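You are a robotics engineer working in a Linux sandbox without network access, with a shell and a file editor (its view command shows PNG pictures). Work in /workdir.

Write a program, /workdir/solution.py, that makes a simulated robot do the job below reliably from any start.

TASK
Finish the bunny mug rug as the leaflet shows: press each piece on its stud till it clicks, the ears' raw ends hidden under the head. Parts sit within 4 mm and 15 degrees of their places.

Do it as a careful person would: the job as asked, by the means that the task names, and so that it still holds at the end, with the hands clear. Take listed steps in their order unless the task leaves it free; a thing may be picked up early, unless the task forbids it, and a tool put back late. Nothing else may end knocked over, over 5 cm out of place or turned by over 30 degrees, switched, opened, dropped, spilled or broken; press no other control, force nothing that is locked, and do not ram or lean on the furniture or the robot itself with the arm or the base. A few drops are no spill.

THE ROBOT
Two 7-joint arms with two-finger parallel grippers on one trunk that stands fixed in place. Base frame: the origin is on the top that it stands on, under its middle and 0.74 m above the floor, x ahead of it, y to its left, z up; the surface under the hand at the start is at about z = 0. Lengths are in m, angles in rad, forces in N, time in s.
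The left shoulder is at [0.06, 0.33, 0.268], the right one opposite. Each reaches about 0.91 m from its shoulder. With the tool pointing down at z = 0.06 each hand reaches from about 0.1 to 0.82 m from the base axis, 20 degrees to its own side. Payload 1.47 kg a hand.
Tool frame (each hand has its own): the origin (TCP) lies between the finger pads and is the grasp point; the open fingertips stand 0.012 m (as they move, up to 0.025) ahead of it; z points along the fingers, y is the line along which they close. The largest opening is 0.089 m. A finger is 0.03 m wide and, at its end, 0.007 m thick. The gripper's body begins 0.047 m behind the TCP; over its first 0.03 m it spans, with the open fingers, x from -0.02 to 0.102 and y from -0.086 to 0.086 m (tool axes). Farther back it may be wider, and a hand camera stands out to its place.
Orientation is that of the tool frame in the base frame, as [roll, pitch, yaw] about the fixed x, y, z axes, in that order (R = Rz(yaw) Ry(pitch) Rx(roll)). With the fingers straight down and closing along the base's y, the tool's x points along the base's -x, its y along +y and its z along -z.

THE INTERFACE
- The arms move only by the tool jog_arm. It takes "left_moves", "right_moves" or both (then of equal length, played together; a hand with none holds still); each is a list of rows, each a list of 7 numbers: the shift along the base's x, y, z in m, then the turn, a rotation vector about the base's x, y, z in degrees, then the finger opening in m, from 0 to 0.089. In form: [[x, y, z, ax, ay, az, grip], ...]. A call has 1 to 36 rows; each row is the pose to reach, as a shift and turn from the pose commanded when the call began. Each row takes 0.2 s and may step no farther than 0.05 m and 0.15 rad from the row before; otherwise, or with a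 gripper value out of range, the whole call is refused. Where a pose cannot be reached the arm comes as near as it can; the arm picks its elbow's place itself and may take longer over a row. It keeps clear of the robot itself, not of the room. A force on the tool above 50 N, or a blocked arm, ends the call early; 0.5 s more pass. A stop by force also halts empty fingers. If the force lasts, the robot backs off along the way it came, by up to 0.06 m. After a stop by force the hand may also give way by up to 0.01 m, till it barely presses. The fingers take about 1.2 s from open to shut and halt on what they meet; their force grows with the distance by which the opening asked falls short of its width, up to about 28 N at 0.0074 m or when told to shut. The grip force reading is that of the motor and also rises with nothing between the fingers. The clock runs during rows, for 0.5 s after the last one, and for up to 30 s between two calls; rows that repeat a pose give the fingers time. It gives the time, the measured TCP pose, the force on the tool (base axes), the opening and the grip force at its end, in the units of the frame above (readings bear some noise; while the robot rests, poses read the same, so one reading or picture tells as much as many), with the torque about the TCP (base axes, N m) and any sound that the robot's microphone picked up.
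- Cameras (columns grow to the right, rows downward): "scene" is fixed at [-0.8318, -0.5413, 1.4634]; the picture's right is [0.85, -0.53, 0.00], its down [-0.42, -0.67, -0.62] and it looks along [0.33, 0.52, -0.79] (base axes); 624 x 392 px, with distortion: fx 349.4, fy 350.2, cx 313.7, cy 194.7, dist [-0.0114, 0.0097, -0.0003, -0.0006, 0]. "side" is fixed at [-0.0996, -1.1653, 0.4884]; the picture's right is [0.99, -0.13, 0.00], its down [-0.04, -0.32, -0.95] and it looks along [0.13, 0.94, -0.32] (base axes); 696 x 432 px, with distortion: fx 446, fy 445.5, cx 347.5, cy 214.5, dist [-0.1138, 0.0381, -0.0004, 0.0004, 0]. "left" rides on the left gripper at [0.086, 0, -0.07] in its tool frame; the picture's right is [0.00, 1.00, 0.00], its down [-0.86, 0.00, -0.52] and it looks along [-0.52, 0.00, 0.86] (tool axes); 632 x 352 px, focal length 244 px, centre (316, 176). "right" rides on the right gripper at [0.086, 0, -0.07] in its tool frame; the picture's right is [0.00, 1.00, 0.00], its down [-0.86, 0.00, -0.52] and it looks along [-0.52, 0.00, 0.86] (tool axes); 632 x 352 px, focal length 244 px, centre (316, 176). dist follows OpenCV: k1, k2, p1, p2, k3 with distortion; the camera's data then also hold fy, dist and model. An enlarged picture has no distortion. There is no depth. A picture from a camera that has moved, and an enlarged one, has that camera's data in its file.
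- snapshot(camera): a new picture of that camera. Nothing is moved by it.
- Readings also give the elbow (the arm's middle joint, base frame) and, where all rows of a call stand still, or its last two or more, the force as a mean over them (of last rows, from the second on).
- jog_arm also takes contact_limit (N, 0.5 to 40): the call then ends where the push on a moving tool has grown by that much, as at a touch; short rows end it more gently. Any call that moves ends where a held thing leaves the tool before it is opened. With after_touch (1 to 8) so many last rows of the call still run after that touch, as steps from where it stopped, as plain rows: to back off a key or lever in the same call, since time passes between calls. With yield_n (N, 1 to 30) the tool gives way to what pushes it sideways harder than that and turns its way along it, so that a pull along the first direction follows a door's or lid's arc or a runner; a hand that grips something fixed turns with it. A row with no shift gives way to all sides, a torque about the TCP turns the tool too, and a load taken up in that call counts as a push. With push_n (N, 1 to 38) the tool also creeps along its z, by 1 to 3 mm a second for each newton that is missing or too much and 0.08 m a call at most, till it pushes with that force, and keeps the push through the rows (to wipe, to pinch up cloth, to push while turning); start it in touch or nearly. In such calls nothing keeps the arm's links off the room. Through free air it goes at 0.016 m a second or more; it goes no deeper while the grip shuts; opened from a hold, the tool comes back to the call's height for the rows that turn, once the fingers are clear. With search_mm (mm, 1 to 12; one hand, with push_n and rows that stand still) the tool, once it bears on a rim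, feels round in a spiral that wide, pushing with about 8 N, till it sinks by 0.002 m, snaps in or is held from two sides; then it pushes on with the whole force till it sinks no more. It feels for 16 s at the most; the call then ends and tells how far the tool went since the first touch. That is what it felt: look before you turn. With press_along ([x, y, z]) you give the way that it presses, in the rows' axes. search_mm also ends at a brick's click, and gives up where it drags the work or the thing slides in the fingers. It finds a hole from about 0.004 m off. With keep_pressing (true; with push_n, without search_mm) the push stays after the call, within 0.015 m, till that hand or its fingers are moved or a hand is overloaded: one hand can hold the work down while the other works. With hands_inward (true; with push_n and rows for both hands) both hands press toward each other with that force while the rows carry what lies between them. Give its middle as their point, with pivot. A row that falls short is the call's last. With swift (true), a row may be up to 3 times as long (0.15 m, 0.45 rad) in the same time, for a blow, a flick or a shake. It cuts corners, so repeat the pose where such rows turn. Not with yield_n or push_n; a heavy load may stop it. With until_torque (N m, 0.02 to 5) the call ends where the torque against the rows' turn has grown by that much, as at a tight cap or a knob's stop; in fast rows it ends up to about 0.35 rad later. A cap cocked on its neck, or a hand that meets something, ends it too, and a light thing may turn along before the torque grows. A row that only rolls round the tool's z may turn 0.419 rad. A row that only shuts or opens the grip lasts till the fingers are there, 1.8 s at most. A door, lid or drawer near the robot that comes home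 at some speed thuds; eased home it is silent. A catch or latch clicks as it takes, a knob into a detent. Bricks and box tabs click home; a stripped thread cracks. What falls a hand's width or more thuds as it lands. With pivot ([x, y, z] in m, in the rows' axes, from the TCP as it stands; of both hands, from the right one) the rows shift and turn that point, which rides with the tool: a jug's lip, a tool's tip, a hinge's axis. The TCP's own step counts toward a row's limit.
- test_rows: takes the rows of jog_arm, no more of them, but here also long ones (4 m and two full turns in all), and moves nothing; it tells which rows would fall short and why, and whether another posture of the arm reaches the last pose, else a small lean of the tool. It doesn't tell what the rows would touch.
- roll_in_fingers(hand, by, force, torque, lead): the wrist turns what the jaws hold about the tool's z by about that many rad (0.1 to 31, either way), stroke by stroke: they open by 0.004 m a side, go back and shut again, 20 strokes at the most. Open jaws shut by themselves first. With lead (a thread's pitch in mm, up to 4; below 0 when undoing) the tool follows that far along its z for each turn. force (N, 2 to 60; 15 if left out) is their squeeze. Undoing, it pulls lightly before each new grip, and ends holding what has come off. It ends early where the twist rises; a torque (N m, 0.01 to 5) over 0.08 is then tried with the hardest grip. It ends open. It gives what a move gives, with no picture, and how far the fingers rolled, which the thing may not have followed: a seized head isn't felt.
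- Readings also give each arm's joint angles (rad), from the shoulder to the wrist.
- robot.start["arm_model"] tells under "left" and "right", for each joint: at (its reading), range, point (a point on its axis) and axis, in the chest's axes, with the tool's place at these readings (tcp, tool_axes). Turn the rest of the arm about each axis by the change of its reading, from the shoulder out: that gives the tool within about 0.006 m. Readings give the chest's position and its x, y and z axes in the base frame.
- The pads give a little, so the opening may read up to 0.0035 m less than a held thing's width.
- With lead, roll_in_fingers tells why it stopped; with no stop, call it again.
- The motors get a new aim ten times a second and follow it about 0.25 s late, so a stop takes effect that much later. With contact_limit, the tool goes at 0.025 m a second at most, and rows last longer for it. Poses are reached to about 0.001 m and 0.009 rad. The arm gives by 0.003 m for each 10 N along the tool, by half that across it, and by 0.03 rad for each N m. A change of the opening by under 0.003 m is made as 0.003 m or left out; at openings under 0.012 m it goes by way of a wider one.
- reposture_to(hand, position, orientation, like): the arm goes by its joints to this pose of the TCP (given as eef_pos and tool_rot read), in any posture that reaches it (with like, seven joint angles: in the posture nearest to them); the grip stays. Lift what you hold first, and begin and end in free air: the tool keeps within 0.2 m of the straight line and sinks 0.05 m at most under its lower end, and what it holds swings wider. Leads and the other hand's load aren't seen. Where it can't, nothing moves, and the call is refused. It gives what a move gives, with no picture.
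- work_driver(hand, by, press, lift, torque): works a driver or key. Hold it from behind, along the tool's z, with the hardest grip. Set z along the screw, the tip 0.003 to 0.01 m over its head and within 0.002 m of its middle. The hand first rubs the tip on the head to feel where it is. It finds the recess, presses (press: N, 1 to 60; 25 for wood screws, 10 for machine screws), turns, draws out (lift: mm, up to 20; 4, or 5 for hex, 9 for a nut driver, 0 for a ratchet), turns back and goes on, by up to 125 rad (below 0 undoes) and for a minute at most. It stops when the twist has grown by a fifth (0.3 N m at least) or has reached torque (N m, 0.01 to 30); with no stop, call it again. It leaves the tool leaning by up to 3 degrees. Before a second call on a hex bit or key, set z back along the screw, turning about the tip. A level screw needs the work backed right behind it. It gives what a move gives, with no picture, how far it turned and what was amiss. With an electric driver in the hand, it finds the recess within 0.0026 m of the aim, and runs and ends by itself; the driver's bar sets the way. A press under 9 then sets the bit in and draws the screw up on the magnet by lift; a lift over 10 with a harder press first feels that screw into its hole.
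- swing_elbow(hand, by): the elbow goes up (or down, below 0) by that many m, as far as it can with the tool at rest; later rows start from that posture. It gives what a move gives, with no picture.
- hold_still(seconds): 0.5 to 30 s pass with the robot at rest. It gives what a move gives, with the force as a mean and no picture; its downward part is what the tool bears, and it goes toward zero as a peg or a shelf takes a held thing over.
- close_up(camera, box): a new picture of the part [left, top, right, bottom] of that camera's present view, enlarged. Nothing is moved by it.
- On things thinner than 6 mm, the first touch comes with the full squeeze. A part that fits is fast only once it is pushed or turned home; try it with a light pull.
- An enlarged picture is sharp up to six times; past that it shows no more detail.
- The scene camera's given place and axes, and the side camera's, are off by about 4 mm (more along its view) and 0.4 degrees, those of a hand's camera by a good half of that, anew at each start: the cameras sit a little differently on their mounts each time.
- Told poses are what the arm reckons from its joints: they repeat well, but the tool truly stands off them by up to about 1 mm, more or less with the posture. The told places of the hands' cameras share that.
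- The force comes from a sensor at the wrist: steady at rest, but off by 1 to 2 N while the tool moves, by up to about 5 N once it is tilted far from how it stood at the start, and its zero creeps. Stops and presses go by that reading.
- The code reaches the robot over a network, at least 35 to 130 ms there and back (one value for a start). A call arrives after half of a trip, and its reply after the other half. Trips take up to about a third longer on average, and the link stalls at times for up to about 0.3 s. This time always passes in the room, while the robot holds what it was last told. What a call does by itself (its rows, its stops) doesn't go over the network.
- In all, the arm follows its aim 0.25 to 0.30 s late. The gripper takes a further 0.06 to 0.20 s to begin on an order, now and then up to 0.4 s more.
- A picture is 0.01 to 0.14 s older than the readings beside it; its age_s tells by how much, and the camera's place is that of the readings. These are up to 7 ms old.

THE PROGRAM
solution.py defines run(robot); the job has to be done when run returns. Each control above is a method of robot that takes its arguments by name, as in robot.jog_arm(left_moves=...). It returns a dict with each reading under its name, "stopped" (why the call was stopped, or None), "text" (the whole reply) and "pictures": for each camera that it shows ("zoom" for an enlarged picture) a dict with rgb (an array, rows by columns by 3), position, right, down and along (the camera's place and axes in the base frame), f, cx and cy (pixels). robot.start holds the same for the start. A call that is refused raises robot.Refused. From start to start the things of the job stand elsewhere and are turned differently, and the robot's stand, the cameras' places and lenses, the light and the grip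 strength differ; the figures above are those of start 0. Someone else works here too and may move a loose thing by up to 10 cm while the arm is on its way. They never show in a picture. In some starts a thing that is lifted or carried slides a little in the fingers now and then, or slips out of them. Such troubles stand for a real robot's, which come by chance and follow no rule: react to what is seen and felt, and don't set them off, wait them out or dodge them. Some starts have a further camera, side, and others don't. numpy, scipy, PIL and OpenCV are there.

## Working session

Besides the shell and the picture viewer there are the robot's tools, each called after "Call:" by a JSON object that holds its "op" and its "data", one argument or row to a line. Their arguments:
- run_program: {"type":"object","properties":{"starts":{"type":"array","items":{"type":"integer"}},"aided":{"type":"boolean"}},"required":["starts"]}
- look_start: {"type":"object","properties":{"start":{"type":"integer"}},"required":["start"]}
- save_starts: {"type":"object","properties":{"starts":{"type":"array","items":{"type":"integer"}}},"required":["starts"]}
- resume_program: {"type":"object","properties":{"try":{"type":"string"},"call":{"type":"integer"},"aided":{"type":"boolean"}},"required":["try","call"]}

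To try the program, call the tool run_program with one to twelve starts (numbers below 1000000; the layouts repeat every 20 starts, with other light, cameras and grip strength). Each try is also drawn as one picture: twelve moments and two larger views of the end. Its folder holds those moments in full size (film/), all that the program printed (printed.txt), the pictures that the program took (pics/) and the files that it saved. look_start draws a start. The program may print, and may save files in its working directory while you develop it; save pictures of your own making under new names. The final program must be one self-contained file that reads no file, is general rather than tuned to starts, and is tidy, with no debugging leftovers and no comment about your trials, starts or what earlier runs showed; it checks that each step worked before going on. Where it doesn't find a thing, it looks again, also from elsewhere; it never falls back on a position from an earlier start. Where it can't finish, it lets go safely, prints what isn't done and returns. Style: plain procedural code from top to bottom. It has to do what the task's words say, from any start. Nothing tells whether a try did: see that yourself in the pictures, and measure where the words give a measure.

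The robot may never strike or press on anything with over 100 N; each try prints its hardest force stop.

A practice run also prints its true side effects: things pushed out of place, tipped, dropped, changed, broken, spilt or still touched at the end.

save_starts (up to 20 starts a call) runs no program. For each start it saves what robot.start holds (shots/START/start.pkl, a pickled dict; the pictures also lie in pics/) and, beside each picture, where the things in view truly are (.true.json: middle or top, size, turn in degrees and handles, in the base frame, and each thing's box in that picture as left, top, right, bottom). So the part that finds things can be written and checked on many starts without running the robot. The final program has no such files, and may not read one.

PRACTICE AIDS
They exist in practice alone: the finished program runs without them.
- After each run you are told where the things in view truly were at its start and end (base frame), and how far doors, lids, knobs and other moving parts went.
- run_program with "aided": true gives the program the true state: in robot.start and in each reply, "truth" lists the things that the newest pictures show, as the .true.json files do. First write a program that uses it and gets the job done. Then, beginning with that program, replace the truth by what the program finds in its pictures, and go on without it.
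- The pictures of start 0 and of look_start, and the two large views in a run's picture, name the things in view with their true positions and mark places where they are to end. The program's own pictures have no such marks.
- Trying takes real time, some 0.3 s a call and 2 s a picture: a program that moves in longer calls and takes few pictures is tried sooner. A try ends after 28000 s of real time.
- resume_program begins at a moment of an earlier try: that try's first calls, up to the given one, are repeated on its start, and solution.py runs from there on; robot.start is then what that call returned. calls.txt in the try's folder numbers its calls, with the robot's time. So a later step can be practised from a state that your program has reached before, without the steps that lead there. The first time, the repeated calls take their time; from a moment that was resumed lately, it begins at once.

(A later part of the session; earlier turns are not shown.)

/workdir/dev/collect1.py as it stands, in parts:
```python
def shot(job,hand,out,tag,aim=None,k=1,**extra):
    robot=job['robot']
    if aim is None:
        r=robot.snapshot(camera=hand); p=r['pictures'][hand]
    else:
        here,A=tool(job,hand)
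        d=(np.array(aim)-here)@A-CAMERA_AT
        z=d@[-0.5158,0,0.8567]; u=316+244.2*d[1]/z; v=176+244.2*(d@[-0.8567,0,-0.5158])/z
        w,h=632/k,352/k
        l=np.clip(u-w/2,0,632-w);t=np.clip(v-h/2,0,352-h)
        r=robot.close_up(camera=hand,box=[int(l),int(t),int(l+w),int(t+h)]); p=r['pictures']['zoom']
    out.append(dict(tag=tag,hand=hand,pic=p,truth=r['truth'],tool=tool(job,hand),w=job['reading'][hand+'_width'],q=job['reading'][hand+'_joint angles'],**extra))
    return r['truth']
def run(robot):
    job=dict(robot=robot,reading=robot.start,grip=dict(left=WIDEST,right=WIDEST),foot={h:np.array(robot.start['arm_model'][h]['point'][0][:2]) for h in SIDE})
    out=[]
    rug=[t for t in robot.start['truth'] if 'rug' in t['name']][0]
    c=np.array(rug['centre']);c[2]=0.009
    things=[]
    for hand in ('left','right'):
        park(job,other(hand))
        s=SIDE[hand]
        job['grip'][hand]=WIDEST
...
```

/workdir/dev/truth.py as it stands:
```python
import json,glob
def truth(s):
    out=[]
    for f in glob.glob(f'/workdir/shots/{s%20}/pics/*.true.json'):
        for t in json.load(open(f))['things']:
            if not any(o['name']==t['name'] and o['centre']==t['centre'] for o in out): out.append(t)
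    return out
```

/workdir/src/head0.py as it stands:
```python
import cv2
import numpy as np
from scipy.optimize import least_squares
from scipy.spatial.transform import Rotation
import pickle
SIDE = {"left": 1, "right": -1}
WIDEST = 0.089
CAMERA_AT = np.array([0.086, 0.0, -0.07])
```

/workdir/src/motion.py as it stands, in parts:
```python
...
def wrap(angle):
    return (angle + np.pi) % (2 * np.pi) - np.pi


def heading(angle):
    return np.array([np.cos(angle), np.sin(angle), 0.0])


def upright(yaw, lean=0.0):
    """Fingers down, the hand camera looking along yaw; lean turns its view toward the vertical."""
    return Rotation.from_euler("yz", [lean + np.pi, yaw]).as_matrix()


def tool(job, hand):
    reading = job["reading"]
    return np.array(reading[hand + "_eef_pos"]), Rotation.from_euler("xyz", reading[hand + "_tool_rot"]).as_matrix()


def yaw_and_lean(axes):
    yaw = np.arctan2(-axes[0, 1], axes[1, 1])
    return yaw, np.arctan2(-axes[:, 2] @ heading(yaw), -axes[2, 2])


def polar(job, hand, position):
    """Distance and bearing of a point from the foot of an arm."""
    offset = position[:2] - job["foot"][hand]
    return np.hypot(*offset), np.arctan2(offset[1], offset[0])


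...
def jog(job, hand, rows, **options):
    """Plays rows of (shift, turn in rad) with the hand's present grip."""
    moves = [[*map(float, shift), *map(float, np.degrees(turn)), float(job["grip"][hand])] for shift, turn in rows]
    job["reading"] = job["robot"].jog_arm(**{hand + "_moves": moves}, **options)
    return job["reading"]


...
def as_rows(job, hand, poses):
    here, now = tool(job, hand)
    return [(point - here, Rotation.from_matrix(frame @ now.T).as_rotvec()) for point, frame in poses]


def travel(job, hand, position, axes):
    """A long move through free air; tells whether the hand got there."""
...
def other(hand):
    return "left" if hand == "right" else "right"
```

View /workdir/dev/v.png

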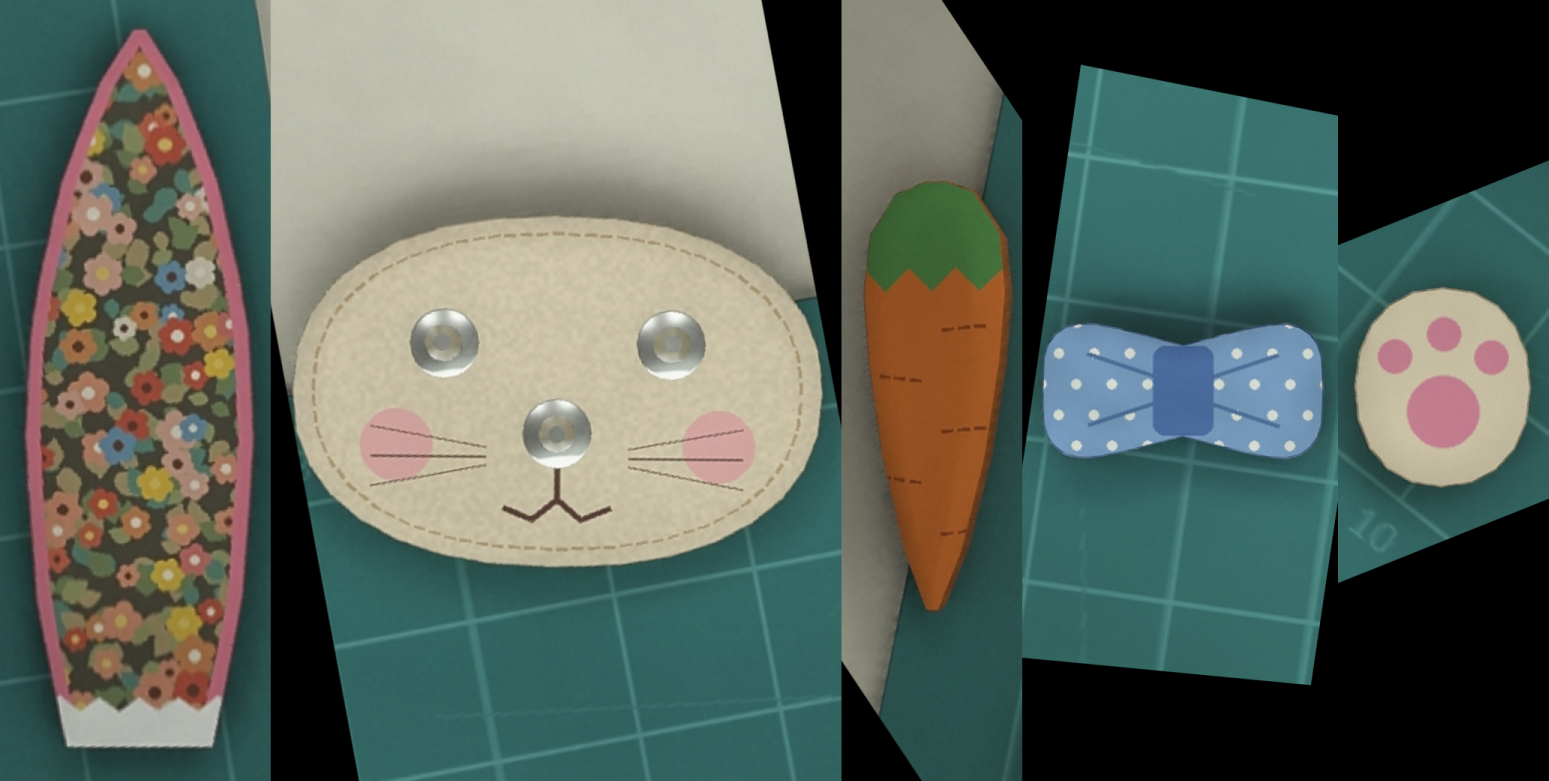

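```bash
cd /workdir; python - <<'E'
import sys; sys.path.insert(0,'/workdir/dev')
from truth import *
import numpy as np,pickle
out=[]
for s in range(20):
    st=pickle.load(open(f'shots/{s}/start.pkl','rb'))
    print(s,[(round(st['pictures'][h]['f'],1),'dist' in st['pictures'][h],st['pictures'][h]['rgb'].shape[:2]) for h in('left','right')],st['arm_model']['left']['point'][0],st['chest position'],st['left_eef_pos'],st['right_eef_pos'])
    for t in truth(s):
        n=t['name'].split()[-1]
        if n in ('ear','head','eye','nose','paw','bow','carrot'):
            up=np.radians(t['yaw']+90); X=np.array(t['centre'][:2])
            if n=='ear': X=X-0.05*np.array([np.cos(up),np.sin(up)])
            r=np.hypot(X[0]-0.06,abs(X[1])-0.33)
            if r<0.225: out.append((round(float(r),3),s,n,round(float(X[0]),3),round(float(X[1]),3),(t['yaw']+90+90*(n=='head'))%180))
out.sort(); print(out); open('dev/near.txt','w').write(repr(out))
E
```

```text
0 [(244.2, False, (352, 632)), (244.2, False, (352, 632))] [0.06, 0.33, 0.0] [-0.0, -0.0001, 0.2678] [0.3757, 0.4246, 0.3255] [0.4622, 0.0162, 0.2766]
1 [(244.2, False, (352, 632)), (244.2, False, (352, 632))] [0.06, 0.33, 0.0] [0.0001, -0.0002, 0.2681] [0.4115, 0.3354, 0.2931] [0.4625, -0.0187, 0.2992]
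2 [(244.2, False, (352, 632)), (244.2, False, (352, 632))] [0.06, 0.33, 0.0] [0.0, -0.0001, 0.2679] [0.3788, 0.2666, 0.3212] [0.4327, -0.1643, 0.2737]
3 [(244.2, False, (352, 632)), (244.2, False, (352, 632))] [0.06, 0.33, 0.0] [-0.0, 0.0001, 0.2681] [0.3778, 0.3303, 0.3302] [0.4606, -0.0421, 0.3466]
4 [(244.2, False, (352, 632)), (244.2, False, (352, 632))] [0.06, 0.33, 0.0] [0.0001, 0.0001, 0.2679] [0.425, 0.1836, 0.2538] [0.341, -0.193, 0.3388]
5 [(244.2, False, (352, 632)), (244.2, False, (352, 632))] [0.06, 0.33, 0.0] [-0.0, -0.0001, 0.2682] [0.3514, 0.3013, 0.3479] [0.4626, 0.0181, 0.344]
6 [(244.2, False, (352, 632)), (244.2, False, (352, 632))] [0.06, 0.33, 0.0] [0.0002, -0.0, 0.2678] [0.3331, 0.4175, 0.3476] [0.3865, 0.0619, 0.3201]
7 [(244.2, False, (352, 632)), (244.2, False, (352, 632))] [0.06, 0.33, 0.0] [0.0002, 0.0001, 0.2682] [0.3994, 0.2337, 0.2971] [0.3811, -0.0909, 0.3281]
8 [(244.2, False, (352, 632)), (244.2, False, (352, 632))] [0.06, 0.33, 0.0] [0.0001, -0.0002, 0.2679] [0.4085, 0.3769, 0.26] [0.3832, -0.0793, 0.3082]
9 [(244.2, False, (352, 632)), (244.2, False, (352, 632))] [0.06, 0.33, 0.0] [0.0, -0.0001, 0.2681] [0.4853, 0.2835, 0.2623] [0.3772, -0.1056, 0.2979]
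10 [(244.2, False, (352, 632)), (244.2, False, (352, 632))] [0.06, 0.33, 0.0] [-0.0001, -0.0001, 0.2679] [0.4739, 0.3122, 0.271] [0.3692, -0.1305, 0.3112]
11 [(244.2, False, (352, 632)), (244.2, False, (352, 632))] [0.06, 0.33, 0.0] [-0.0001, -0.0001, 0.2681] [0.4273, 0.3204, 0.2454] [0.4467, -0.1215, 0.2835]
12 [(244.2, False, (352, 632)), (244.2, False, (352, 632))] [0.06, 0.33, 0.0] [-0.0002, -0.0, 0.2681] [0.4627, 0.328, 0.253] [0.3734, -0.1211, 0.3259]
13 [(244.2, False, (352, 632)), (244.2, False, (352, 632))] [0.06, 0.33, 0.0] [-0.0001, 0.0, 0.2679] [0.4068, 0.2217, 0.2544] [0.3823, -0.0847, 0.2935]
14 [(244.2, False, (352, 632)), (244.2, False, (352, 632))] [0.06, 0.33, 0.0] [-0.0, -0.0, 0.268] [0.3812, 0.2624, 0.3182] [0.3784, -0.1017, 0.3224]
15 [(244.2, False, (352, 632)), (244.2, False, (352, 632))] [0.06, 0.33, 0.0] [0.0, 0.0, 0.268] [0.4109, 0.524, 0.2646] [0.5068, 0.0282, 0.3028]
16 [(244.2, False, (352, 632)), (244.2, False, (352, 632))] [0.06, 0.33, 0.0] [0.0001, 0.0, 0.268] [0.546, 0.3491, 0.2512] [0.3799, -0.0954, 0.3001]
17 [(244.2, False, (352, 632)), (244.2, False, (352, 632))] [0.06, 0.33, 0.0] [0.0001, -0.0, 0.2679] [0.4165, 0.3398, 0.272] [0.3878, -0.0553, 0.318]
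18 [(244.2, False, (352, 632)), (244.2, False, (352, 632))] [0.06, 0.33, 0.0] [-0.0001, -0.0001, 0.2678] [0.4105, 0.427, 0.3432] [0.4628, 0.0009, 0.2752]
19 [(244.2, False, (352, 632)), (244.2, False, (352, 632))] [0.06, 0.33, 0.0] [0.0, 0.0001, 0.2681] [0.4747, 0.4434, 0.3291] [0.3888, 0.0467, 0.3249]
[(0.121, 1, 'eye', 0.149, -0.248, 44.0), (0.138, 11, 'nose', 0.198, -0.332, 90.0), (0.149, 10, 'nose', 0.205, -0.297, 72.0), (0.152, 5, 'carrot', 0.205, -0.283, 34.0), (0.154, 13, 'paw', 0.17, -0.222, 60.0), (0.155, 0, 'ear', 0.215, -0.325, 135.0), (0.155, 8, 'bow', 0.19, 0.246, 54.0), (0.163, 13, 'carrot', 0.163, -0.456, 146.0), (0.165, 5, 'head', 0.206, 0.254, 50.0), (0.17, 17, 'paw', 0.225, -0.29, 135.0), (0.176, 9, 'eye', 0.236, -0.332, 85.0), (0.179, 11, 'eye', 0.218, -0.245, 91.0), (0.18, 12, 'ear', 0.205, 0.223, 11.0), (0.18, 14, 'carrot', 0.239, -0.348, 1.0), (0.182, 2, 'eye', 0.237, -0.372, 0.0), (0.184, 16, 'carrot', 0.244, -0.325, 143.0), (0.186, 3, 'paw', 0.209, 0.218, 7.0), (0.187, 19, 'head', 0.228, 0.247, 113.0), (0.189, 14, 'eye', 0.245, -0.291, 126.0), (0.192, 15, 'paw', 0.25, 0.355, 73.0), (0.193, 1, 'ear', 0.247, -0.285, 77.0), (0.193, 6, 'paw', 0.239, -0.258, 120.0), (0.194, 5, 'eye', 0.254, -0.336, 136.0), (0.194, 14, 'bow', 0.25, 0.29, 49.0), (0.195, 7, 'nose', 0.255, -0.327, 10.0), (0.195, 15, 'head', 0.214, 0.211, 170.0), (0.195, 17, 'head', 0.234, 0.243, 36.0), (0.196, 11, 'paw', 0.256, -0.329, 36.0), (0.197, 8, 'carrot', 0.255, -0.355, 116.0), (0.202, 6, 'bow', 0.262, 0.328, 97.0), (0.202, 8, 'paw', 0.202, -0.186, 43.0), (0.205, 9, 'nose', 0.265, -0.327, 1.0), (0.209, 19, 'paw', 0.261, -0.273, 68.0), (0.211, 0, 'paw', 0.244, -0.227, 136.0), (0.212, 3, 'carrot', 0.272, -0.317, 85.0), (0.212, 7, 'head', 0.194, 0.166, 166.0), (0.212, 13, 'head', 0.209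, 0.179, 107.0), (0.212, 18, 'paw', 0.248, -0.233, 108.0), (0.213, 4, 'ear', 0.245, -0.435, 100.0), (0.216, 0, 'head', 0.205, 0.17, 79.0), (0.222, 9, 'paw', 0.209, -0.166, 119.0), (0.223, 7, 'carrot', 0.241, -0.461, 1.0), (0.224, 3, 'paw', 0.266, -0.418, 43.0)]
```

```bash
cd /workdir; cat > dev/exp_reach.py <<E
NEAR=$(cat dev/near.txt)
E
cat >> dev/exp_reach.py <<'E'
def line(job,hand,position,axes,start=None):
    here,now=start or tool(job,hand)
    r0=wrap(yaw_and_lean(now)[0]-polar(job,hand,here)[1]-np.pi); r1=wrap(yaw_and_lean(axes)[0]-polar(job,hand,position)[1]-np.pi)
    n=int(np.ceil(max(np.linalg.norm(position-here)/0.04,(abs(r1-r0)+abs(polar(job,hand,position)[1]-polar(job,hand,here)[1]))/0.13,1)))
    out=[]
    for k in range(1,n+1):
        p=here+(position-here)*k/n
        out.append((p,upright(polar(job,hand,p)[1]+np.pi+r0+(r1-r0)*k/n)))
    return out
def go(job,hand,position,axes):
    poses=line(job,hand,np.array(position),axes)
    for f in range(0,len(poses),36): jog(job,hand,as_rows(job,hand,poses[f:f+36]))
def test(job,hand,poses,g):
    moves = [[*map(float, shift), *map(float, np.degrees(turn)), g] for shift, turn in as_rows(job, hand, poses)]
    t=job["robot"].test_rows(**{hand + "_moves": moves})["text"]
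    return 'ok' if 'fall short' not in t else t[t.index('('):]
def run(robot):
    job=dict(robot=robot,reading=robot.start,grip=dict(left=WIDEST,right=WIDEST),foot={h:np.array(robot.start['arm_model'][h]['point'][0][:2]) for h in SIDE})
    q=lambda h:job['reading'][h+'_joint angles']
    for own in ('right','left'):
        far=other(own); s=SIDE[own]
        go(job,far,[0.33,-s*0.45,0.25],upright(np.pi))
        go(job,own,[0.33,s*0.33,0.15],upright(np.pi/2));print('before',q(own),job['reading']['time_s'])
        job['reading']=robot.swing_elbow(hand=own,by=0.3);print('after',q(own),job['reading']['time_s'],job['reading'][own+'_eef_pos'],job['reading']['text'][:150])
        mine=[n for n in NEAR if n[4]*s>0 and n[0]<0.185]
        def trial(hand,n):
            res=[]
            for yaw in (n[5],n[5]+180):
                A=upright(np.radians(yaw)); P=np.array([n[3],n[4],0.1])
                l=line(job,hand,P,A)
                res.append(test(job,hand,l[::-1][::3][::-1]+[(P-[0,0,0.072],A)],0.05))
            return res
        for n in mine[:4]: print('own',n,trial(own,n))
        for k,b in enumerate((1.2,1.8,2.5)):
            P=np.append(job['foot'][own],0.25)+0.3*heading(s*b)
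            travel(job,own,P,upright(s*b+np.pi))
            job['reading']=robot.swing_elbow(hand=own,by=0.3);print('parked',b,q(own))
            if k==0:
                go(job,far,[0.33,s*0.2,0.15],upright(np.pi/2));print('before',q(far),job['reading']['time_s'])
                job['reading']=robot.swing_elbow(hand=far,by=0.3);print('after',q(far),job['reading']['time_s'])
            for n in mine:
                r=trial(far,n)
                if r!=['ok','ok']: print(b,n,[x[:90] for x in r])
        go(job,far,[0.33,-s*0.2,0.25],upright(np.pi))
        travel(job,own,np.array([0.33,s*0.45,0.25]),upright(np.pi))
E
cat src/head0.py src/motion.py dev/exp_reach.py > solution.py
```

```text
(no output)
```

Call:
{"op": "run_program", "data": {
  "starts": [0],
  "aided": true
}}

```text
start 0: the program crashed; ended at 37 s after 99 calls; force stops 0; side effects: none; picture: runs/013_start0/film.png
truly, at the start (base frame, m): padded floral ear middle [0.347, 0.319, 0.008], turned 81.0 degrees; padded floral ear middle [0.25, -0.36, 0.008], turned -135.0 degrees; felt paw middle [0.237, 0.078, 0.008], turned -52.0 degrees; felt paw middle [0.244, -0.227, 0.008], turned -134.0 degrees; dotted bow middle [0.306, 0.221, 0.008], turned 98.0 degrees; felt carrot middle [0.454, -0.411, 0.008], turned 101.0 degrees; felt bunny head middle [0.205, 0.17, 0.01], turned 79.0 degrees; button eye middle [0.503, -0.267, 0.008], turned 88.0 degrees; button eye middle [0.199, -0.085, 0.008], turned 29.0 degrees; button nose middle [0.517, -0.371, 0.008], turned -160.0 degrees; bunny mug rug middle [0.387, -0.03, 0.014], turned -90.0 degrees; leaflet middle [0.677, -0.03, 0.133], turned -90.0 degrees; teal class mat middle [0.382, -0.03, 0.002], turned -90.0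 degrees
truly, at the end (base frame, m): padded floral ear middle [0.347, 0.319, 0.008], turned 81.0 degrees; padded floral ear middle [0.25, -0.36, 0.008], turned -135.0 degrees; felt paw middle [0.237, 0.078, 0.008], turned -52.0 degrees; felt paw middle [0.244, -0.227, 0.008], turned -134.0 degrees; dotted bow middle [0.306, 0.221, 0.008], turned 98.0 degrees; felt carrot middle [0.454, -0.411, 0.008], turned 101.0 degrees; felt bunny head middle [0.205, 0.17, 0.01], turned 79.0 degrees; button eye middle [0.503, -0.267, 0.008], turned 88.0 degrees; button eye middle [0.199, -0.085, 0.008], turned 29.0 degrees; button nose middle [0.517, -0.371, 0.008], turned -160.0 degrees; bunny mug rug middle [0.387, -0.03, 0.014], turned -90.0 degrees; teal class mat middle [0.382, -0.03, 0.002], turned -90.0 degrees; leaflet middle [0.677, -0.03, 0.133], turned -90.0 degrees; red fabric middle [0.314, -0.573, 0.021], its own corners [[0.376, -0.625, 0.014], [0.322, -0.479, 0.003], [0.314, -0.615, 0.045], [0.292, -0.732, 0.001]], 20% lying open
; short by 0.018 m and 0.122 rad; no clear posture']
2.5 (0.17, 17, 'paw', 0.225, -0.29, 135.0) ['(row 4: the arm would meet the other arm; short by 0.03 m and 0.175 rad; no clear posture ', '(row 6: the arm would meet the other arm; short by 0.006 m and 0.087 rad; no clear posture']
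2.5 (0.176, 9, 'eye', 0.236, -0.332, 85.0) ['(row 2: the arm would meet the other arm; short by 0.042 m and 0.017 rad; another posture ', '(row 8: the arm would meet the other arm; short by 0.016 m and 0.279 rad; another posture ']
2.5 (0.179, 11, 'eye', 0.218, -0.245, 91.0) ['(row 2: the arm would meet the other arm; short by 0.009 m and 0.0 rad; another posture of', '(row 10: the arm would meet the other arm; short by 0.007 m and 3.019 rad; another posture']
2.5 (0.18, 14, 'carrot', 0.239, -0.348, 1.0) ['(row 4: the arm would meet the other arm; short by 0.045 m and 0.384 rad; no clear posture', '(row 6: the arm would meet the other arm; short by 0.034 m and 0.314 rad; no clear posture']
2.5 (0.182, 2, 'eye', 0.237, -0.372, 0.0) ['(row 5: the arm would meet the other arm; short by 0.047 m and 0.367 rad; no clear posture', '(row 5: the arm would meet the other arm; short by 0.013 m and 0.105 rad; no clear posture']
2.5 (0.184, 16, 'carrot', 0.244, -0.325, 143.0) ['(row 4: the arm would meet the other arm; short by 0.022 m and 0.122 rad; another posture ', '(row 6: the arm would meet the other arm; short by 0.018 m and 0.244 rad; another posture ']
Traceback (most recent call last):
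  File "solution.py", line 176, in run
    go(job,far,[0.33,-s*0.2,0.25],upright(np.pi))
    ~~^^^^^^^^^^^^^^^^^^^^^^^^^^^^^^^^^^^^^^^^^^^
  File "solution.py", line 144, in go
    for f in range(0,len(poses),36): jog(job,hand,as_rows(job,hand,poses[f:f+36]))
                                     ~~~^^^^^^^^^^^^^^^^^^^^^^^^^^^^^^^^^^^^^^^^^^
  File "solution.py", line 48, in jog
    job["reading"] = job["robot"].jog_arm(**{hand + "_moves": moves}, **options)
                     ~~~~~~~~~~~~~~~~~~~~^^^^^^^^^^^^^^^^^^^^^^^^^^^^^^^^^^^^^^^
Refused: row 13 steps farther than a row can; nothing moved
```

```bash
cd /workdir; sed -e 's/the arm would meet/meet/g; s/of the arm reaches the last pose//g' runs/013_start0/printed.txt | cut -c1-330 | head -36
```

```text
before [-0.262, -0.641, 0.272, 2.819, 0.192, 0.956, 1.417] 14.9
after [-0.262, -0.641, 0.272, 2.82, 0.192, 0.956, 1.417] 15.8 [0.3295, -0.3299, 0.15] time_s: 15.8
left_eef_pos: [0.3301, 0.4499, 0.2502]
left_tool_rot: [3.138, 0.002, 0.004]
left_wrist_force: [0.1, -0.1, 0.0]
left_ft_torque: [0.02, 0.0
own (0.121, 1, 'eye', 0.149, -0.248, 44.0) ["(row 4: meet the robot's body; short by 0.011 m and 0.052 rad; no clear posture reaches the last pose from here; it does with the tool turned by [-0.367, 0.384, 0.0] rad about the base axes)", '(row 6: joint 2, 4 at its end (1 is at the shoulder); short by 0.026 m and 0.367 rad; no cl
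own (0.138, 11, 'nose', 0.198, -0.332, 90.0) ["(row 2: meet the robot's body; short by 0.034 m and 0.0 rad; no clear posture reaches the last pose from here; it does with the tool turned by [0.0, 0.524, 0.0] rad about the base axes)", "(row 9: meet the robot's body; short by 0.01 m and 3.526 rad; no clear posture reaches the las
own (0.149, 10, 'nose', 0.205, -0.297, 72.0) ['(row 3: joint 2, 4 at its end (1 is at the shoulder); short by 0.061 m and 0.0 rad; another posture )', '(row 9: joint 2, 4 at its end (1 is at the shoulder); short by 0.058 m and 0.0 rad; another posture )']
own (0.152, 5, 'carrot', 0.205, -0.283, 34.0) ["(row 5: meet the robot's body; short by 0.032 m and 0.175 rad; no clear posture reaches the last pose from here; it does with the tool turned by [0.052, 0.262, 0.0] rad about the base axes)", '(row 7: joint 2, 4 at its end (1 is at the shoulder); short by 0.049 m and 0.0 rad; anoth
parked 1.2 [-1.08, -0.611, -0.099, 2.519, -0.058, 1.232, 0.052]
before [0.726, 0.536, 0.466, 1.599, -0.265, 1.073, -0.304] 24.4
after [0.949, 0.496, 0.187, 1.609, -0.103, 1.049, -0.403] 25.6
1.2 (0.121, 1, 'eye', 0.149, -0.248, 44.0) ['(row 3: meet the other arm; short by 0.069 m and 0.279 rad; no clear posture', '(row 6: meet the other arm; short by 0.018 m and 0.227 rad; no clear posture']
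1.2 (0.138, 11, 'nose', 0.198, -0.332, 90.0) ['(row 2: meet the other arm; short by 0.064 m and 0.0 rad; no clear posture r', '(row 8: meet the other arm; short by 0.01 m and 0.157 rad; no clear posture ']
1.2 (0.149, 10, 'nose', 0.205, -0.297, 72.0) ['(row 2: meet the other arm; short by 0.044 m and 0.087 rad; no clear posture', '(row 8: meet the other arm; short by 0.012 m and 0.209 rad; no clear posture']
1.2 (0.152, 5, 'carrot', 0.205, -0.283, 34.0) ['(row 3: meet the other arm; short by 0.026 m and 0.157 rad; no clear posture', '(row 6: meet the other arm; short by 0.011 m and 0.157 rad; no clear posture']
1.2 (0.154, 13, 'paw', 0.17, -0.222, 60.0) ['(row 2: meet the other arm; short by 0.037 m and 0.122 rad; no clear posture', '(row 8: meet the other arm; short by 0.017 m and 0.262 rad; no clear posture']
1.2 (0.155, 0, 'ear', 0.215, -0.325, 135.0) ['(row 4: meet the other arm; short by 0.018 m and 0.087 rad; no clear posture', '(row 7: meet the other arm; short by 0.013 m and 0.175 rad; no clear posture']
1.2 (0.163, 13, 'carrot', 0.163, -0.456, 146.0) ['(row 4: the arm is stretched; short by 0.036 m and 0.122 rad; no clear posture reaches the', '(row 4: meet the other arm; short by 0.006 m and 0.035 rad; no clear posture']
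1.2 (0.17, 17, 'paw', 0.225, -0.29, 135.0) ['(row 4: meet the other arm; short by 0.015 m and 0.087 rad; no clear posture', '(row 7: meet the other arm; short by 0.004 m and 0.07 rad; no clear posture ']
1.2 (0.176, 9, 'eye', 0.236, -0.332, 85.0) ['ok', '(row 10: meet the other arm; short by 0.036 m and 0.0 rad; another posture o']
1.2 (0.179, 11, 'eye', 0.218, -0.245, 91.0) ['(row 2: meet the other arm; short by 0.011 m and 0.0 rad; another posture of', '(row 10: meet the other arm; short by 0.01 m and 4.067 rad; another posture ']
1.2 (0.18, 14, 'carrot', 0.239, -0.348, 1.0) ["(row 5: meet the robot's body; short by 0.058 m and 0.0 rad; no clear postur", 'ok']
1.2 (0.182, 2, 'eye', 0.237, -0.372, 0.0) ['(row 5: the arm is stretched; short by 0.005 m and 0.035 rad; no clear posture reaches the', '(row 6: the arm is stretched; short by 0.006 m and 0.052 rad; no clear posture reaches the']
parked 1.8 [-1.644, -0.616, -0.129, 2.522, -0.079, 1.234, 0.075]
1.8 (0.121, 1, 'eye', 0.149, -0.248, 44.0) ['(row 3: meet the other arm; short by 0.078 m and 0.332 rad; no clear posture', '(row 5: meet the other arm; short by 0.005 m and 0.07 rad; no clear posture ']
1.8 (0.138, 11, 'nose', 0.198, -0.332, 90.0) ['(row 2: meet the other arm; short by 0.076 m and 0.0 rad; no clear posture r', '(row 8: meet the other arm; short by 0.022 m and 0.367 rad; no clear posture']
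1.8 (0.149, 10, 'nose', 0.205, -0.297, 72.0) ['(row 2: meet the other arm; short by 0.05 m and 0.087 rad; no clear posture ', '(row 8: meet the other arm; short by 0.021 m and 0.384 rad; no clear posture']
1.8 (0.152, 5, 'carrot', 0.205, -0.283, 34.0) ['(row 3: meet the other arm; short by 0.039 m and 0.244 rad; no clear posture', '(row 6: meet the other arm; short by 0.011 m and 0.157 rad; no clear posture']
1.8 (0.154, 13, 'paw', 0.17, -0.222, 60.0) ['(row 2: meet the other arm; short by 0.049 m and 0.157 rad; no clear posture', '(row 7: meet the other arm; short by 0.01 m and 0.157 rad; no clear posture ']
1.8 (0.155, 0, 'ear', 0.215, -0.325, 135.0) ['(row 3: meet the other arm; short by 0.008 m and 0.035 rad; no clear posture', '(row 6: meet the other arm; short by 0.018 m and 0.244 rad; no clear posture']
1.8 (0.163, 13, 'carrot', 0.163, -0.456, 146.0) ['(row 3: meet the other arm; short by 0.04 m and 0.122 rad; no clear posture ', '(row 3: meet the other arm; short by 0.018 m and 0.122 rad; no clear posture']
1.8 (0.17, 17, 'paw', 0.225, -0.29, 135.0) ['(row 4: meet the other arm; short by 0.032 m and 0.175 rad; no clear posture', '(row 7: meet the other arm; short by 0.019 m and 0.297 rad; no clear posture']
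1.8 (0.176, 9, 'eye', 0.236, -0.332, 85.0) ['(row 2: meet the other arm; short by 0.041 m and 0.017 rad; no clear posture', '(row 9: meet the other arm; short by 0.015 m and 0.279 rad; no clear posture']
1.8 (0.179, 11, 'eye', 0.218, -0.245, 91.0) ['(row 2: meet the other arm; short by 0.012 m and 0.0 rad; another posture of', '(row 10: meet the other arm; short by 0.011 m and 4.712 rad; another posture']
```

```bash
cd /workdir; sed -n '/^def line/,/^def run/p' dev/exp_reach.py | head -n -1 > dev/exp_lib.py; cat > dev/exp_reach2.py <<'E'
import re
def first_bad(job,hand,poses,g):
    moves = [[*map(float, shift), *map(float, np.degrees(turn)), g] for shift, turn in as_rows(job, hand, poses)]
    t=job["robot"].test_rows(**{hand + "_moves": moves})["text"]
    if 'fall short' not in t: return len(poses),'-'
    m=re.search(r'\(row (\d+): ([^;]*)',t)
    why=m.group(2)
    return int(m.group(1))-1,('B' if 'body' in why else 'O' if 'other' in why else 'S' if 'stret' in why else 'j'+''.join(re.findall(r'\d',why.split('(')[0])) if 'joint' in why else why)
def run(robot):
    job=dict(robot=robot,reading=robot.start,grip=dict(left=WIDEST,right=WIDEST),foot={h:np.array(robot.start['arm_model'][h]['point'][0][:2]) for h in SIDE})
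    q=lambda h:job['reading'][h+'_joint angles']
    def rep(hand,P,A,like):
        job['reading']=robot.reposture_to(hand=hand,position=list(map(float,P)),orientation=Rotation.from_matrix(A).as_euler('xyz').tolist(),like=list(map(float,like)))
    for own in ('right','left'):
        far=other(own); s=SIDE[own]
        go(job,far,[0.33,-s*0.5,0.25],upright(np.pi))
        go(job,own,[0.38,s*0.33,0.2],upright(np.pi))
        F=np.append(job['foot'][own],0)
        rs=np.arange(0.30,0.075,-0.01)
        for rho in (0,45,90,135,165,-45,-90,-135,-165):
            P=np.array([0.38,s*0.33,0.2]);A=upright(np.pi+np.radians(rho))
            rep(own,P,A,[0,-0.3,0,2.3,0,1.1,s*np.radians(rho)])
            res=[]
            for lean in (-15,0,15,25,35,45):
                A=upright(np.pi+np.radians(rho),np.radians(lean))
                for z in (0.028,0.08):
                    k,why=first_bad(job,own,[(F+[r,0,z],A) for r in rs],0.05)
                    res.append(f'{rs[k-1]:.2f}{why}' if k else 'none'+why)
                res.append('|')
            print(own,'rho',rho,*res)
        rep(own,np.array([0.38,s*0.33,0.2]),upright(np.pi),[0,-0.3,0,2.3,0,1.1,0])
        for k,b in enumerate((1.0,1.57,2.2)):
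            P=np.append(job['foot'][own],0.25)+0.5*heading(s*b)
            rep(own,P,upright(s*b+np.pi),[-b,0.1,0,1.8,0,1.2,0]);print('parked',b,q(own))
            if k==0:
                go(job,far,[0.36,0,0.15],upright(s*np.pi/2-np.pi))
            res=[]
            for d in (-70,-45,-20,0,20,45):
                for z in (0.028,0.08):
                    k2,why=first_bad(job,far,[(F+r*heading(s*np.radians(d))+[0,0,z],upright(s*np.radians(d)+np.pi)) for r in rs[4:]],0.05)
                    res.append(f'{rs[4:][k2-1]:.2f}{why}' if k2 else 'none'+why)
                res.append('|')
            print(far,*res)
        go(job,far,[0.33,-s*0.2,0.25],upright(np.pi))
        travel(job,own,np.array([0.33,s*0.45,0.25]),upright(np.pi))
E
sed -i 's#/0.13,1)#/0.11,1)#' dev/exp_lib.py
cat src/head0.py src/motion.py dev/exp_lib.py dev/exp_reach2.py > solution.py
```

```text
(no output)
```

Call:
{"op": "run_program", "data": {
  "starts": [0],
  "aided": true
}}

```text
start 0: the program ran to its end; ended at 116 s after 324 calls; force stops 0; side effects: none; picture: runs/014_start0/film.png
truly, at the start (base frame, m): padded floral ear middle [0.347, 0.319, 0.008], turned 81.0 degrees; padded floral ear middle [0.25, -0.36, 0.008], turned -135.0 degrees; felt paw middle [0.237, 0.078, 0.008], turned -52.0 degrees; felt paw middle [0.244, -0.227, 0.008], turned -134.0 degrees; dotted bow middle [0.306, 0.221, 0.008], turned 98.0 degrees; felt carrot middle [0.454, -0.411, 0.008], turned 101.0 degrees; felt bunny head middle [0.205, 0.17, 0.01], turned 79.0 degrees; button eye middle [0.503, -0.267, 0.008], turned 88.0 degrees; button eye middle [0.199, -0.085, 0.008], turned 29.0 degrees; button nose middle [0.517, -0.371, 0.008], turned -160.0 degrees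; bunny mug rug middle [0.387, -0.03, 0.014], turned -90.0 degrees; leaflet middle [0.677, -0.03, 0.133], turned -90.0 degrees; teal class mat middle [0.382, -0.03, 0.002], turned -90.0 degrees
truly, at the end (base frame, m): padded floral ear middle [0.347, 0.319, 0.008], turned 81.0 degrees; padded floral ear middle [0.25, -0.36, 0.008], turned -135.0 degrees; felt paw middle [0.237, 0.078, 0.008], turned -52.0 degrees; felt paw middle [0.244, -0.227, 0.008], turned -134.0 degrees; dotted bow middle [0.306, 0.221, 0.008], turned 98.0 degrees; felt carrot middle [0.454, -0.411, 0.008], turned 101.0 degrees; felt bunny head middle [0.205, 0.17, 0.01], turned 79.0 degrees; button eye middle [0.503, -0.267, 0.008], turned 88.0 degrees; button eye middle [0.199, -0.085, 0.008], turned 29.0 degrees; button nose middle [0.517, -0.371, 0.008], turned -160.0 degrees; bunny mug rug middle [0.387, -0.03, 0.014], turned -90.0 degrees; teal class mat middle [0.382, -0.03, 0.002], turned -90.0 degrees; leaflet middle [0.677, -0.03, 0.133], turned -90.0 degrees; red fabric middle [0.314, -0.573, 0.021], its own corners [[0.376, -0.625, 0.014], [0.322, -0.479, 0.003], [0.314, -0.615, 0.045], [0.292, -0.732, 0.001]], 20% lying open
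16B | 0.18j4 0.16B | 0.16B 0.15B | 0.16B 0.15B |
right rho 135 0.23B 0.21j4 | 0.18j4 0.16j24 | 0.13j4 0.13B | 0.13B 0.13B | 0.13B 0.13B | 0.13B 0.13B |
right rho 165 0.24B 0.23j4 | 0.18j4 0.18B | 0.16B 0.15B | 0.14B 0.13B | 0.12B 0.11B | 0.10B 0.10B |
right rho -45 0.13B 0.13B | 0.18j4 0.15j24 | 0.22B 0.20j24 | 0.23j4 0.23j4 | 0.23j4 0.25B | 0.22j4 0.25j4 |
right rho -90 0.17B 0.16B | 0.18j4 0.16j4 | 0.17B 0.16B | 0.17B 0.16B | 0.16B 0.15B | 0.17B 0.15B |
right rho -135 0.21j4 0.21j4 | 0.21B 0.17j47 | 0.14j47 0.14B | 0.13B 0.13B | 0.13B 0.13B | 0.13B 0.13B |
right rho -165 0.28B 0.26B | 0.21B 0.19B | 0.16B 0.15B | 0.14B 0.13B | 0.12B 0.11B | 0.10B 0.10B |
parked 1.0 [-0.853, 0.091, -0.157, 1.869, 0.019, 1.187, -0.016]
left 0.16O 0.16O | 0.18O 0.18O | 0.18O 0.18O | 0.17O 0.17O | noneS noneS | noneS noneS |
parked 1.57 [-1.527, 0.089, -0.045, 1.871, 0.009, 1.183, -0.007]
left 0.12B 0.13O | 0.13O 0.14O | 0.17O 0.17O | 0.19O 0.19O | noneS noneS | noneS noneS |
parked 2.2 [-2.112, 0.089, -0.091, 1.873, 0.009, 1.183, -0.01]
left 0.12O 0.13O | 0.13B 0.13B | 0.13O 0.13O | 0.15O 0.15O | noneS noneS | noneS noneS |
left rho 0 0.12B 0.10B | 0.18j4 0.16j24 | 0.23j4 0.23j4 | 0.23B 0.28B | 0.26B 0.27B | 0.29B 0.30B |
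left rho 45 0.13B 0.14B | 0.18j4 0.16j24 | 0.22B 0.20j24 | 0.23j4 0.23j4 | 0.23j4 0.25B | 0.22j4 0.25j4 |
left rho 90 0.17B 0.16B | 0.18j4 0.16j4 | 0.17j4 0.16B | 0.17B 0.16B | 0.16B 0.15B | 0.16B 0.15B |
left rho 135 0.23B 0.21j4 | 0.21B 0.17j47 | 0.14j47 0.14B | 0.13B 0.13B | 0.13B 0.13B | 0.13B 0.13B |
left rho 165 0.26j47 0.26B | 0.21B 0.19B | 0.16B 0.15B | 0.14B 0.13B | 0.12B 0.12B | 0.10B 0.11B |
left rho -45 0.13B 0.13B | 0.18j4 0.16j24 | 0.21j4 0.21j4 | 0.23j4 0.23j4 | 0.23j4 0.25B | 0.25B 0.25j4 |
left rho -90 0.17B 0.16B | 0.18j4 0.16j4 | 0.17B 0.16B | 0.18B 0.16B | 0.16B 0.15B | 0.16B 0.15B |
left rho -135 0.23B 0.21j4 | 0.18j4 0.16j24 | 0.13j4 0.13B | 0.13B 0.13B | 0.13B 0.13B | 0.13B 0.13B |
left rho -165 0.24B 0.23j4 | 0.18j4 0.18B | 0.16B 0.15B | 0.14B 0.13B | 0.12B 0.12B | 0.10B 0.10B |
parked 1.0 [-0.831, 0.089, -0.173, 1.873, 0.021, 1.182, -0.012]
right 0.16O 0.16O | 0.18O 0.18O | 0.19O 0.19O | 0.21O 0.21O | noneS noneS | noneS noneS |
parked 1.57 [-1.529, 0.091, -0.042, 1.869, 0.005, 1.185, -0.005]
right 0.12B 0.13O | 0.13O 0.14O | 0.17O 0.18O | 0.20O 0.20O | noneS noneS | noneS noneS |
parked 2.2 [-2.094, 0.082, -0.112, 1.881, 0.014, 1.175, -0.009]
right 0.12B 0.13O | 0.13B 0.13B | 0.13B 0.13O | 0.15O 0.16O | noneS noneS | noneS noneS |
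```

```bash
cd /workdir; head -3 runs/014_start0/printed.txt
```

```text
right rho 0 0.12B 0.10B | 0.18j4 0.16j24 | 0.23j4 0.23j4 | 0.23B 0.27j4 | 0.26B 0.27B | 0.29B 0.30B |
right rho 45 0.13B 0.13B | 0.18j4 0.15j24 | 0.21j4 0.21j4 | 0.23j4 0.23j4 | 0.23B 0.25B | 0.25B 0.25j4 |
right rho 90 0.17B 0.16B | 0.18j4 0.16j4 | 0.17B 0.16B | 0.18j4 0.16B | 0.16B 0.15B | 0.16B 0.15B |
```

```bash
cd /workdir; python - <<'E'
import sys; sys.path.insert(0,'dev')
import numpy as np,cv2
np.set_printoptions(suppress=True,linewidth=200)
def feat(t):
    l=np.log(t.astype(np.float32)+8); return l[...,0]-l[...,1], l[...,2]-l[...,1], l.mean(-1)
def blobs(m,minA=200):
    n,lab,st,c=cv2.connectedComponentsWithStats(m.astype(np.uint8))
    return [(lab==k) for k in range(1,n) if st[k,4]>minA]
for n in ('ear','head','carrot','bow','paw'):
    t=np.load(f'dev/tex_{n}.npy'); a,b,l=feat(t); H,W=a.shape
    uv=lambda P:np.stack([(H//2-P[:,1])/8,(W//2-P[:,0])/8],1)
    m={'ear':a>-0.25,'head':(b<-0.15)&(a>-0.1),'carrot':b<-0.3,'bow':b>0.1,'paw':a>-0.25}[n]&(t.sum(-1)>0)
    m=cv2.morphologyEx(m.astype(np.uint8),cv2.MORPH_OPEN,np.ones((3,3)))
    c=max(cv2.findContours(m,cv2.RETR_EXTERNAL,cv2.CHAIN_APPROX_NONE)[0],key=len)
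    if n!='bow': c=cv2.convexHull(c)
    M=cv2.moments(c); 
    P=uv(cv2.approxPolyDP(c,1.6,True)[:,0].astype(float))
    ang=0.5*np.arctan2(2*M['mu11'],M['mu20']-M['mu02']); print(n,'axis',np.degrees(ang).round(2),'centroid',uv(np.array([[M['m10']/M['m00'],M['m01']/M['m00']]])).round(2),'bbox',P.min(0),P.max(0))
    print(' '.join(f'({p[0]:.1f},{p[1]:.1f})' for p in P))
    mk={'head':(a>0.17),'paw':a>0.3,'carrot':(a<-0.2)&(b<-0.3),'bow':(b>0.34)&(l<4.7),'ear':(l>4.9)&(abs(a)<0.06)&(abs(b)<0.12)}[n]
    mk=cv2.morphologyEx(mk.astype(np.uint8),cv2.MORPH_OPEN,np.ones((5,5)))
    for k in blobs(mk,800):
        c=max(cv2.findContours(k.astype(np.uint8),cv2.RETR_EXTERNAL,cv2.CHAIN_APPROX_NONE)[0],key=len)
        if n in('head','paw'):
            (x,y),r=cv2.minEnclosingCircle(c); print('  disc',uv(np.array([[x,y]])).round(2),round(r/8,2))
        else: print('  mark',' '.join(f'({p[0]:.1f},{p[1]:.1f})' for p in uv(cv2.approxPolyDP(c,3,True)[:,0].astype(float))))
E
```

```text
ear axis -89.99 centroid [[-5.29 -0.67]] bbox [-59.625 -20.125] [60.5   18.875]
(60.5,-1.5) (59.5,-2.6) (51.9,-7.5) (42.5,-11.4) (34.0,-14.4) (18.0,-18.0) (9.6,-19.4) (-6.4,-20.1) (-16.1,-19.8) (-33.4,-18.5) (-50.8,-15.2) (-58.1,-13.5) (-59.6,-12.8) (-59.6,11.0) (-59.1,11.8) (-50.8,13.9) (-33.5,17.1) (-7.2,18.9) (9.0,18.0) (18.1,16.6) (34.2,13.0) (44.1,9.4) (52.1,6.0) (58.2,2.1) (60.2,0.6)
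  mark (65.0,-20.4) (34.6,-25.0) (65.0,-25.0)
  mark (-51.5,12.9) (-59.0,11.4) (-59.4,8.6) (-59.2,-12.6) (-51.6,-14.2) (-51.6,-13.4) (-53.4,-11.1) (-53.5,-10.1) (-51.9,-6.9) (-53.4,-3.8) (-51.6,0.0) (-53.5,2.9) (-51.5,6.4) (-53.6,9.5)
head axis 46.25 centroid [[ 13.46 -32.05]] bbox [ -1.    -41.625] [ 25. -18.]
(25.0,-18.1) (21.8,-28.8) (18.5,-34.6) (14.1,-39.1) (5.4,-41.4) (0.4,-41.6) (-1.0,-41.2) (-0.8,-40.2) (22.8,-18.5) (23.8,-18.0)
  disc [[-9.09 26.61]] 6.02
  disc [[ -9.63 -26.97]] 6.09
carrot axis -89.6 centroid [[ 3.87 -0.86]] bbox [-36.75 -13.25] [34.875 11.25 ]
(34.9,-2.4) (33.1,-7.2) (31.9,-8.5) (25.1,-12.4) (15.1,-13.2) (4.0,-12.2) (-9.8,-10.1) (-25.9,-6.1) (-35.5,-2.2) (-36.6,-1.2) (-36.8,0.2) (-36.5,0.9) (-29.6,3.8) (-12.2,8.0) (4.5,10.5) (17.5,11.2) (26.0,10.2) (32.4,6.2) (34.8,1.2)
  mark (32.6,5.8) (26.0,10.0) (20.0,10.6) (17.1,8.1) (17.1,7.4) (20.5,4.1) (17.1,0.2) (20.6,-3.6) (20.6,-4.2) (17.2,-7.6) (17.2,-8.2) (20.1,-11.4) (26.2,-11.0) (33.0,-6.5) (34.5,-2.4) (34.5,1.4)
bow axis 0.14 centroid [[-0.08 -0.46]] bbox [-11.5 -24. ] [11.25 23.  ]
(6.8,22.5) (4.5,22.9) (1.9,22.9) (1.6,22.2) (0.8,22.1) (0.2,22.5) (0.2,23.0) (-6.0,22.8) (-8.1,22.0) (-9.4,21.1) (-10.9,19.2) (-11.1,18.4) (-11.4,14.9) (-11.0,12.2) (-9.6,6.4) (-8.5,6.1) (-8.2,5.6) (-8.4,4.9) (-9.0,4.6) (-9.0,3.9) (-7.9,0.1) (-7.9,-0.8) (-9.1,-5.6) (-8.5,-5.8) (-8.2,-6.6) (-8.6,-7.2) (-9.6,-7.4) (-11.2,-14.4) (-11.5,-17.8) (-11.0,-19.9) (-10.0,-21.4) (-8.0,-23.0) (-6.2,-23.6) (0.2,-24.0) (0.2,-23.5) (1.1,-23.1) (1.6,-23.5) (1.6,-23.9) (5.5,-23.8) (7.5,-23.1) (9.4,-21.9) (10.5,-20.4) (10.9,-18.9) (10.5,-18.9) (10.1,-18.2) (10.6,-17.5) (11.2,-17.8) (11.0,-14.1) (9.5,-7.1) (7.9,-1.9) (7.8,0.0) (10.5,10.1) (11.1,13.4) (11.2,16.5) (10.6,16.4) (10.2,17.0) (10.5,17.8) (11.0,17.8) (11.0,18.4) (9.8,20.6) (8.0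,22.0)
paw axis -88.76 centroid [[0.51 0.13]] bbox [-16.25  -14.625] [17.25  14.875]
(17.2,-0.2) (16.5,-5.0) (14.2,-9.1) (11.2,-11.8) (6.4,-14.0) (0.0,-14.6) (-5.6,-13.9) (-10.0,-11.9) (-13.6,-8.4) (-15.5,-4.8) (-16.2,0.5) (-15.5,5.2) (-13.2,9.4) (-10.0,12.2) (-4.9,14.4) (1.1,14.9) (6.6,14.1) (10.9,12.2) (14.1,9.4) (16.6,4.8)
  disc [[ 9.31 -0.12]] 2.78
  disc [[5.66 8.05]] 2.75
  disc [[ 5.46 -8.04]] 2.75
  disc [[-3.57  0.  ]] 5.95
```

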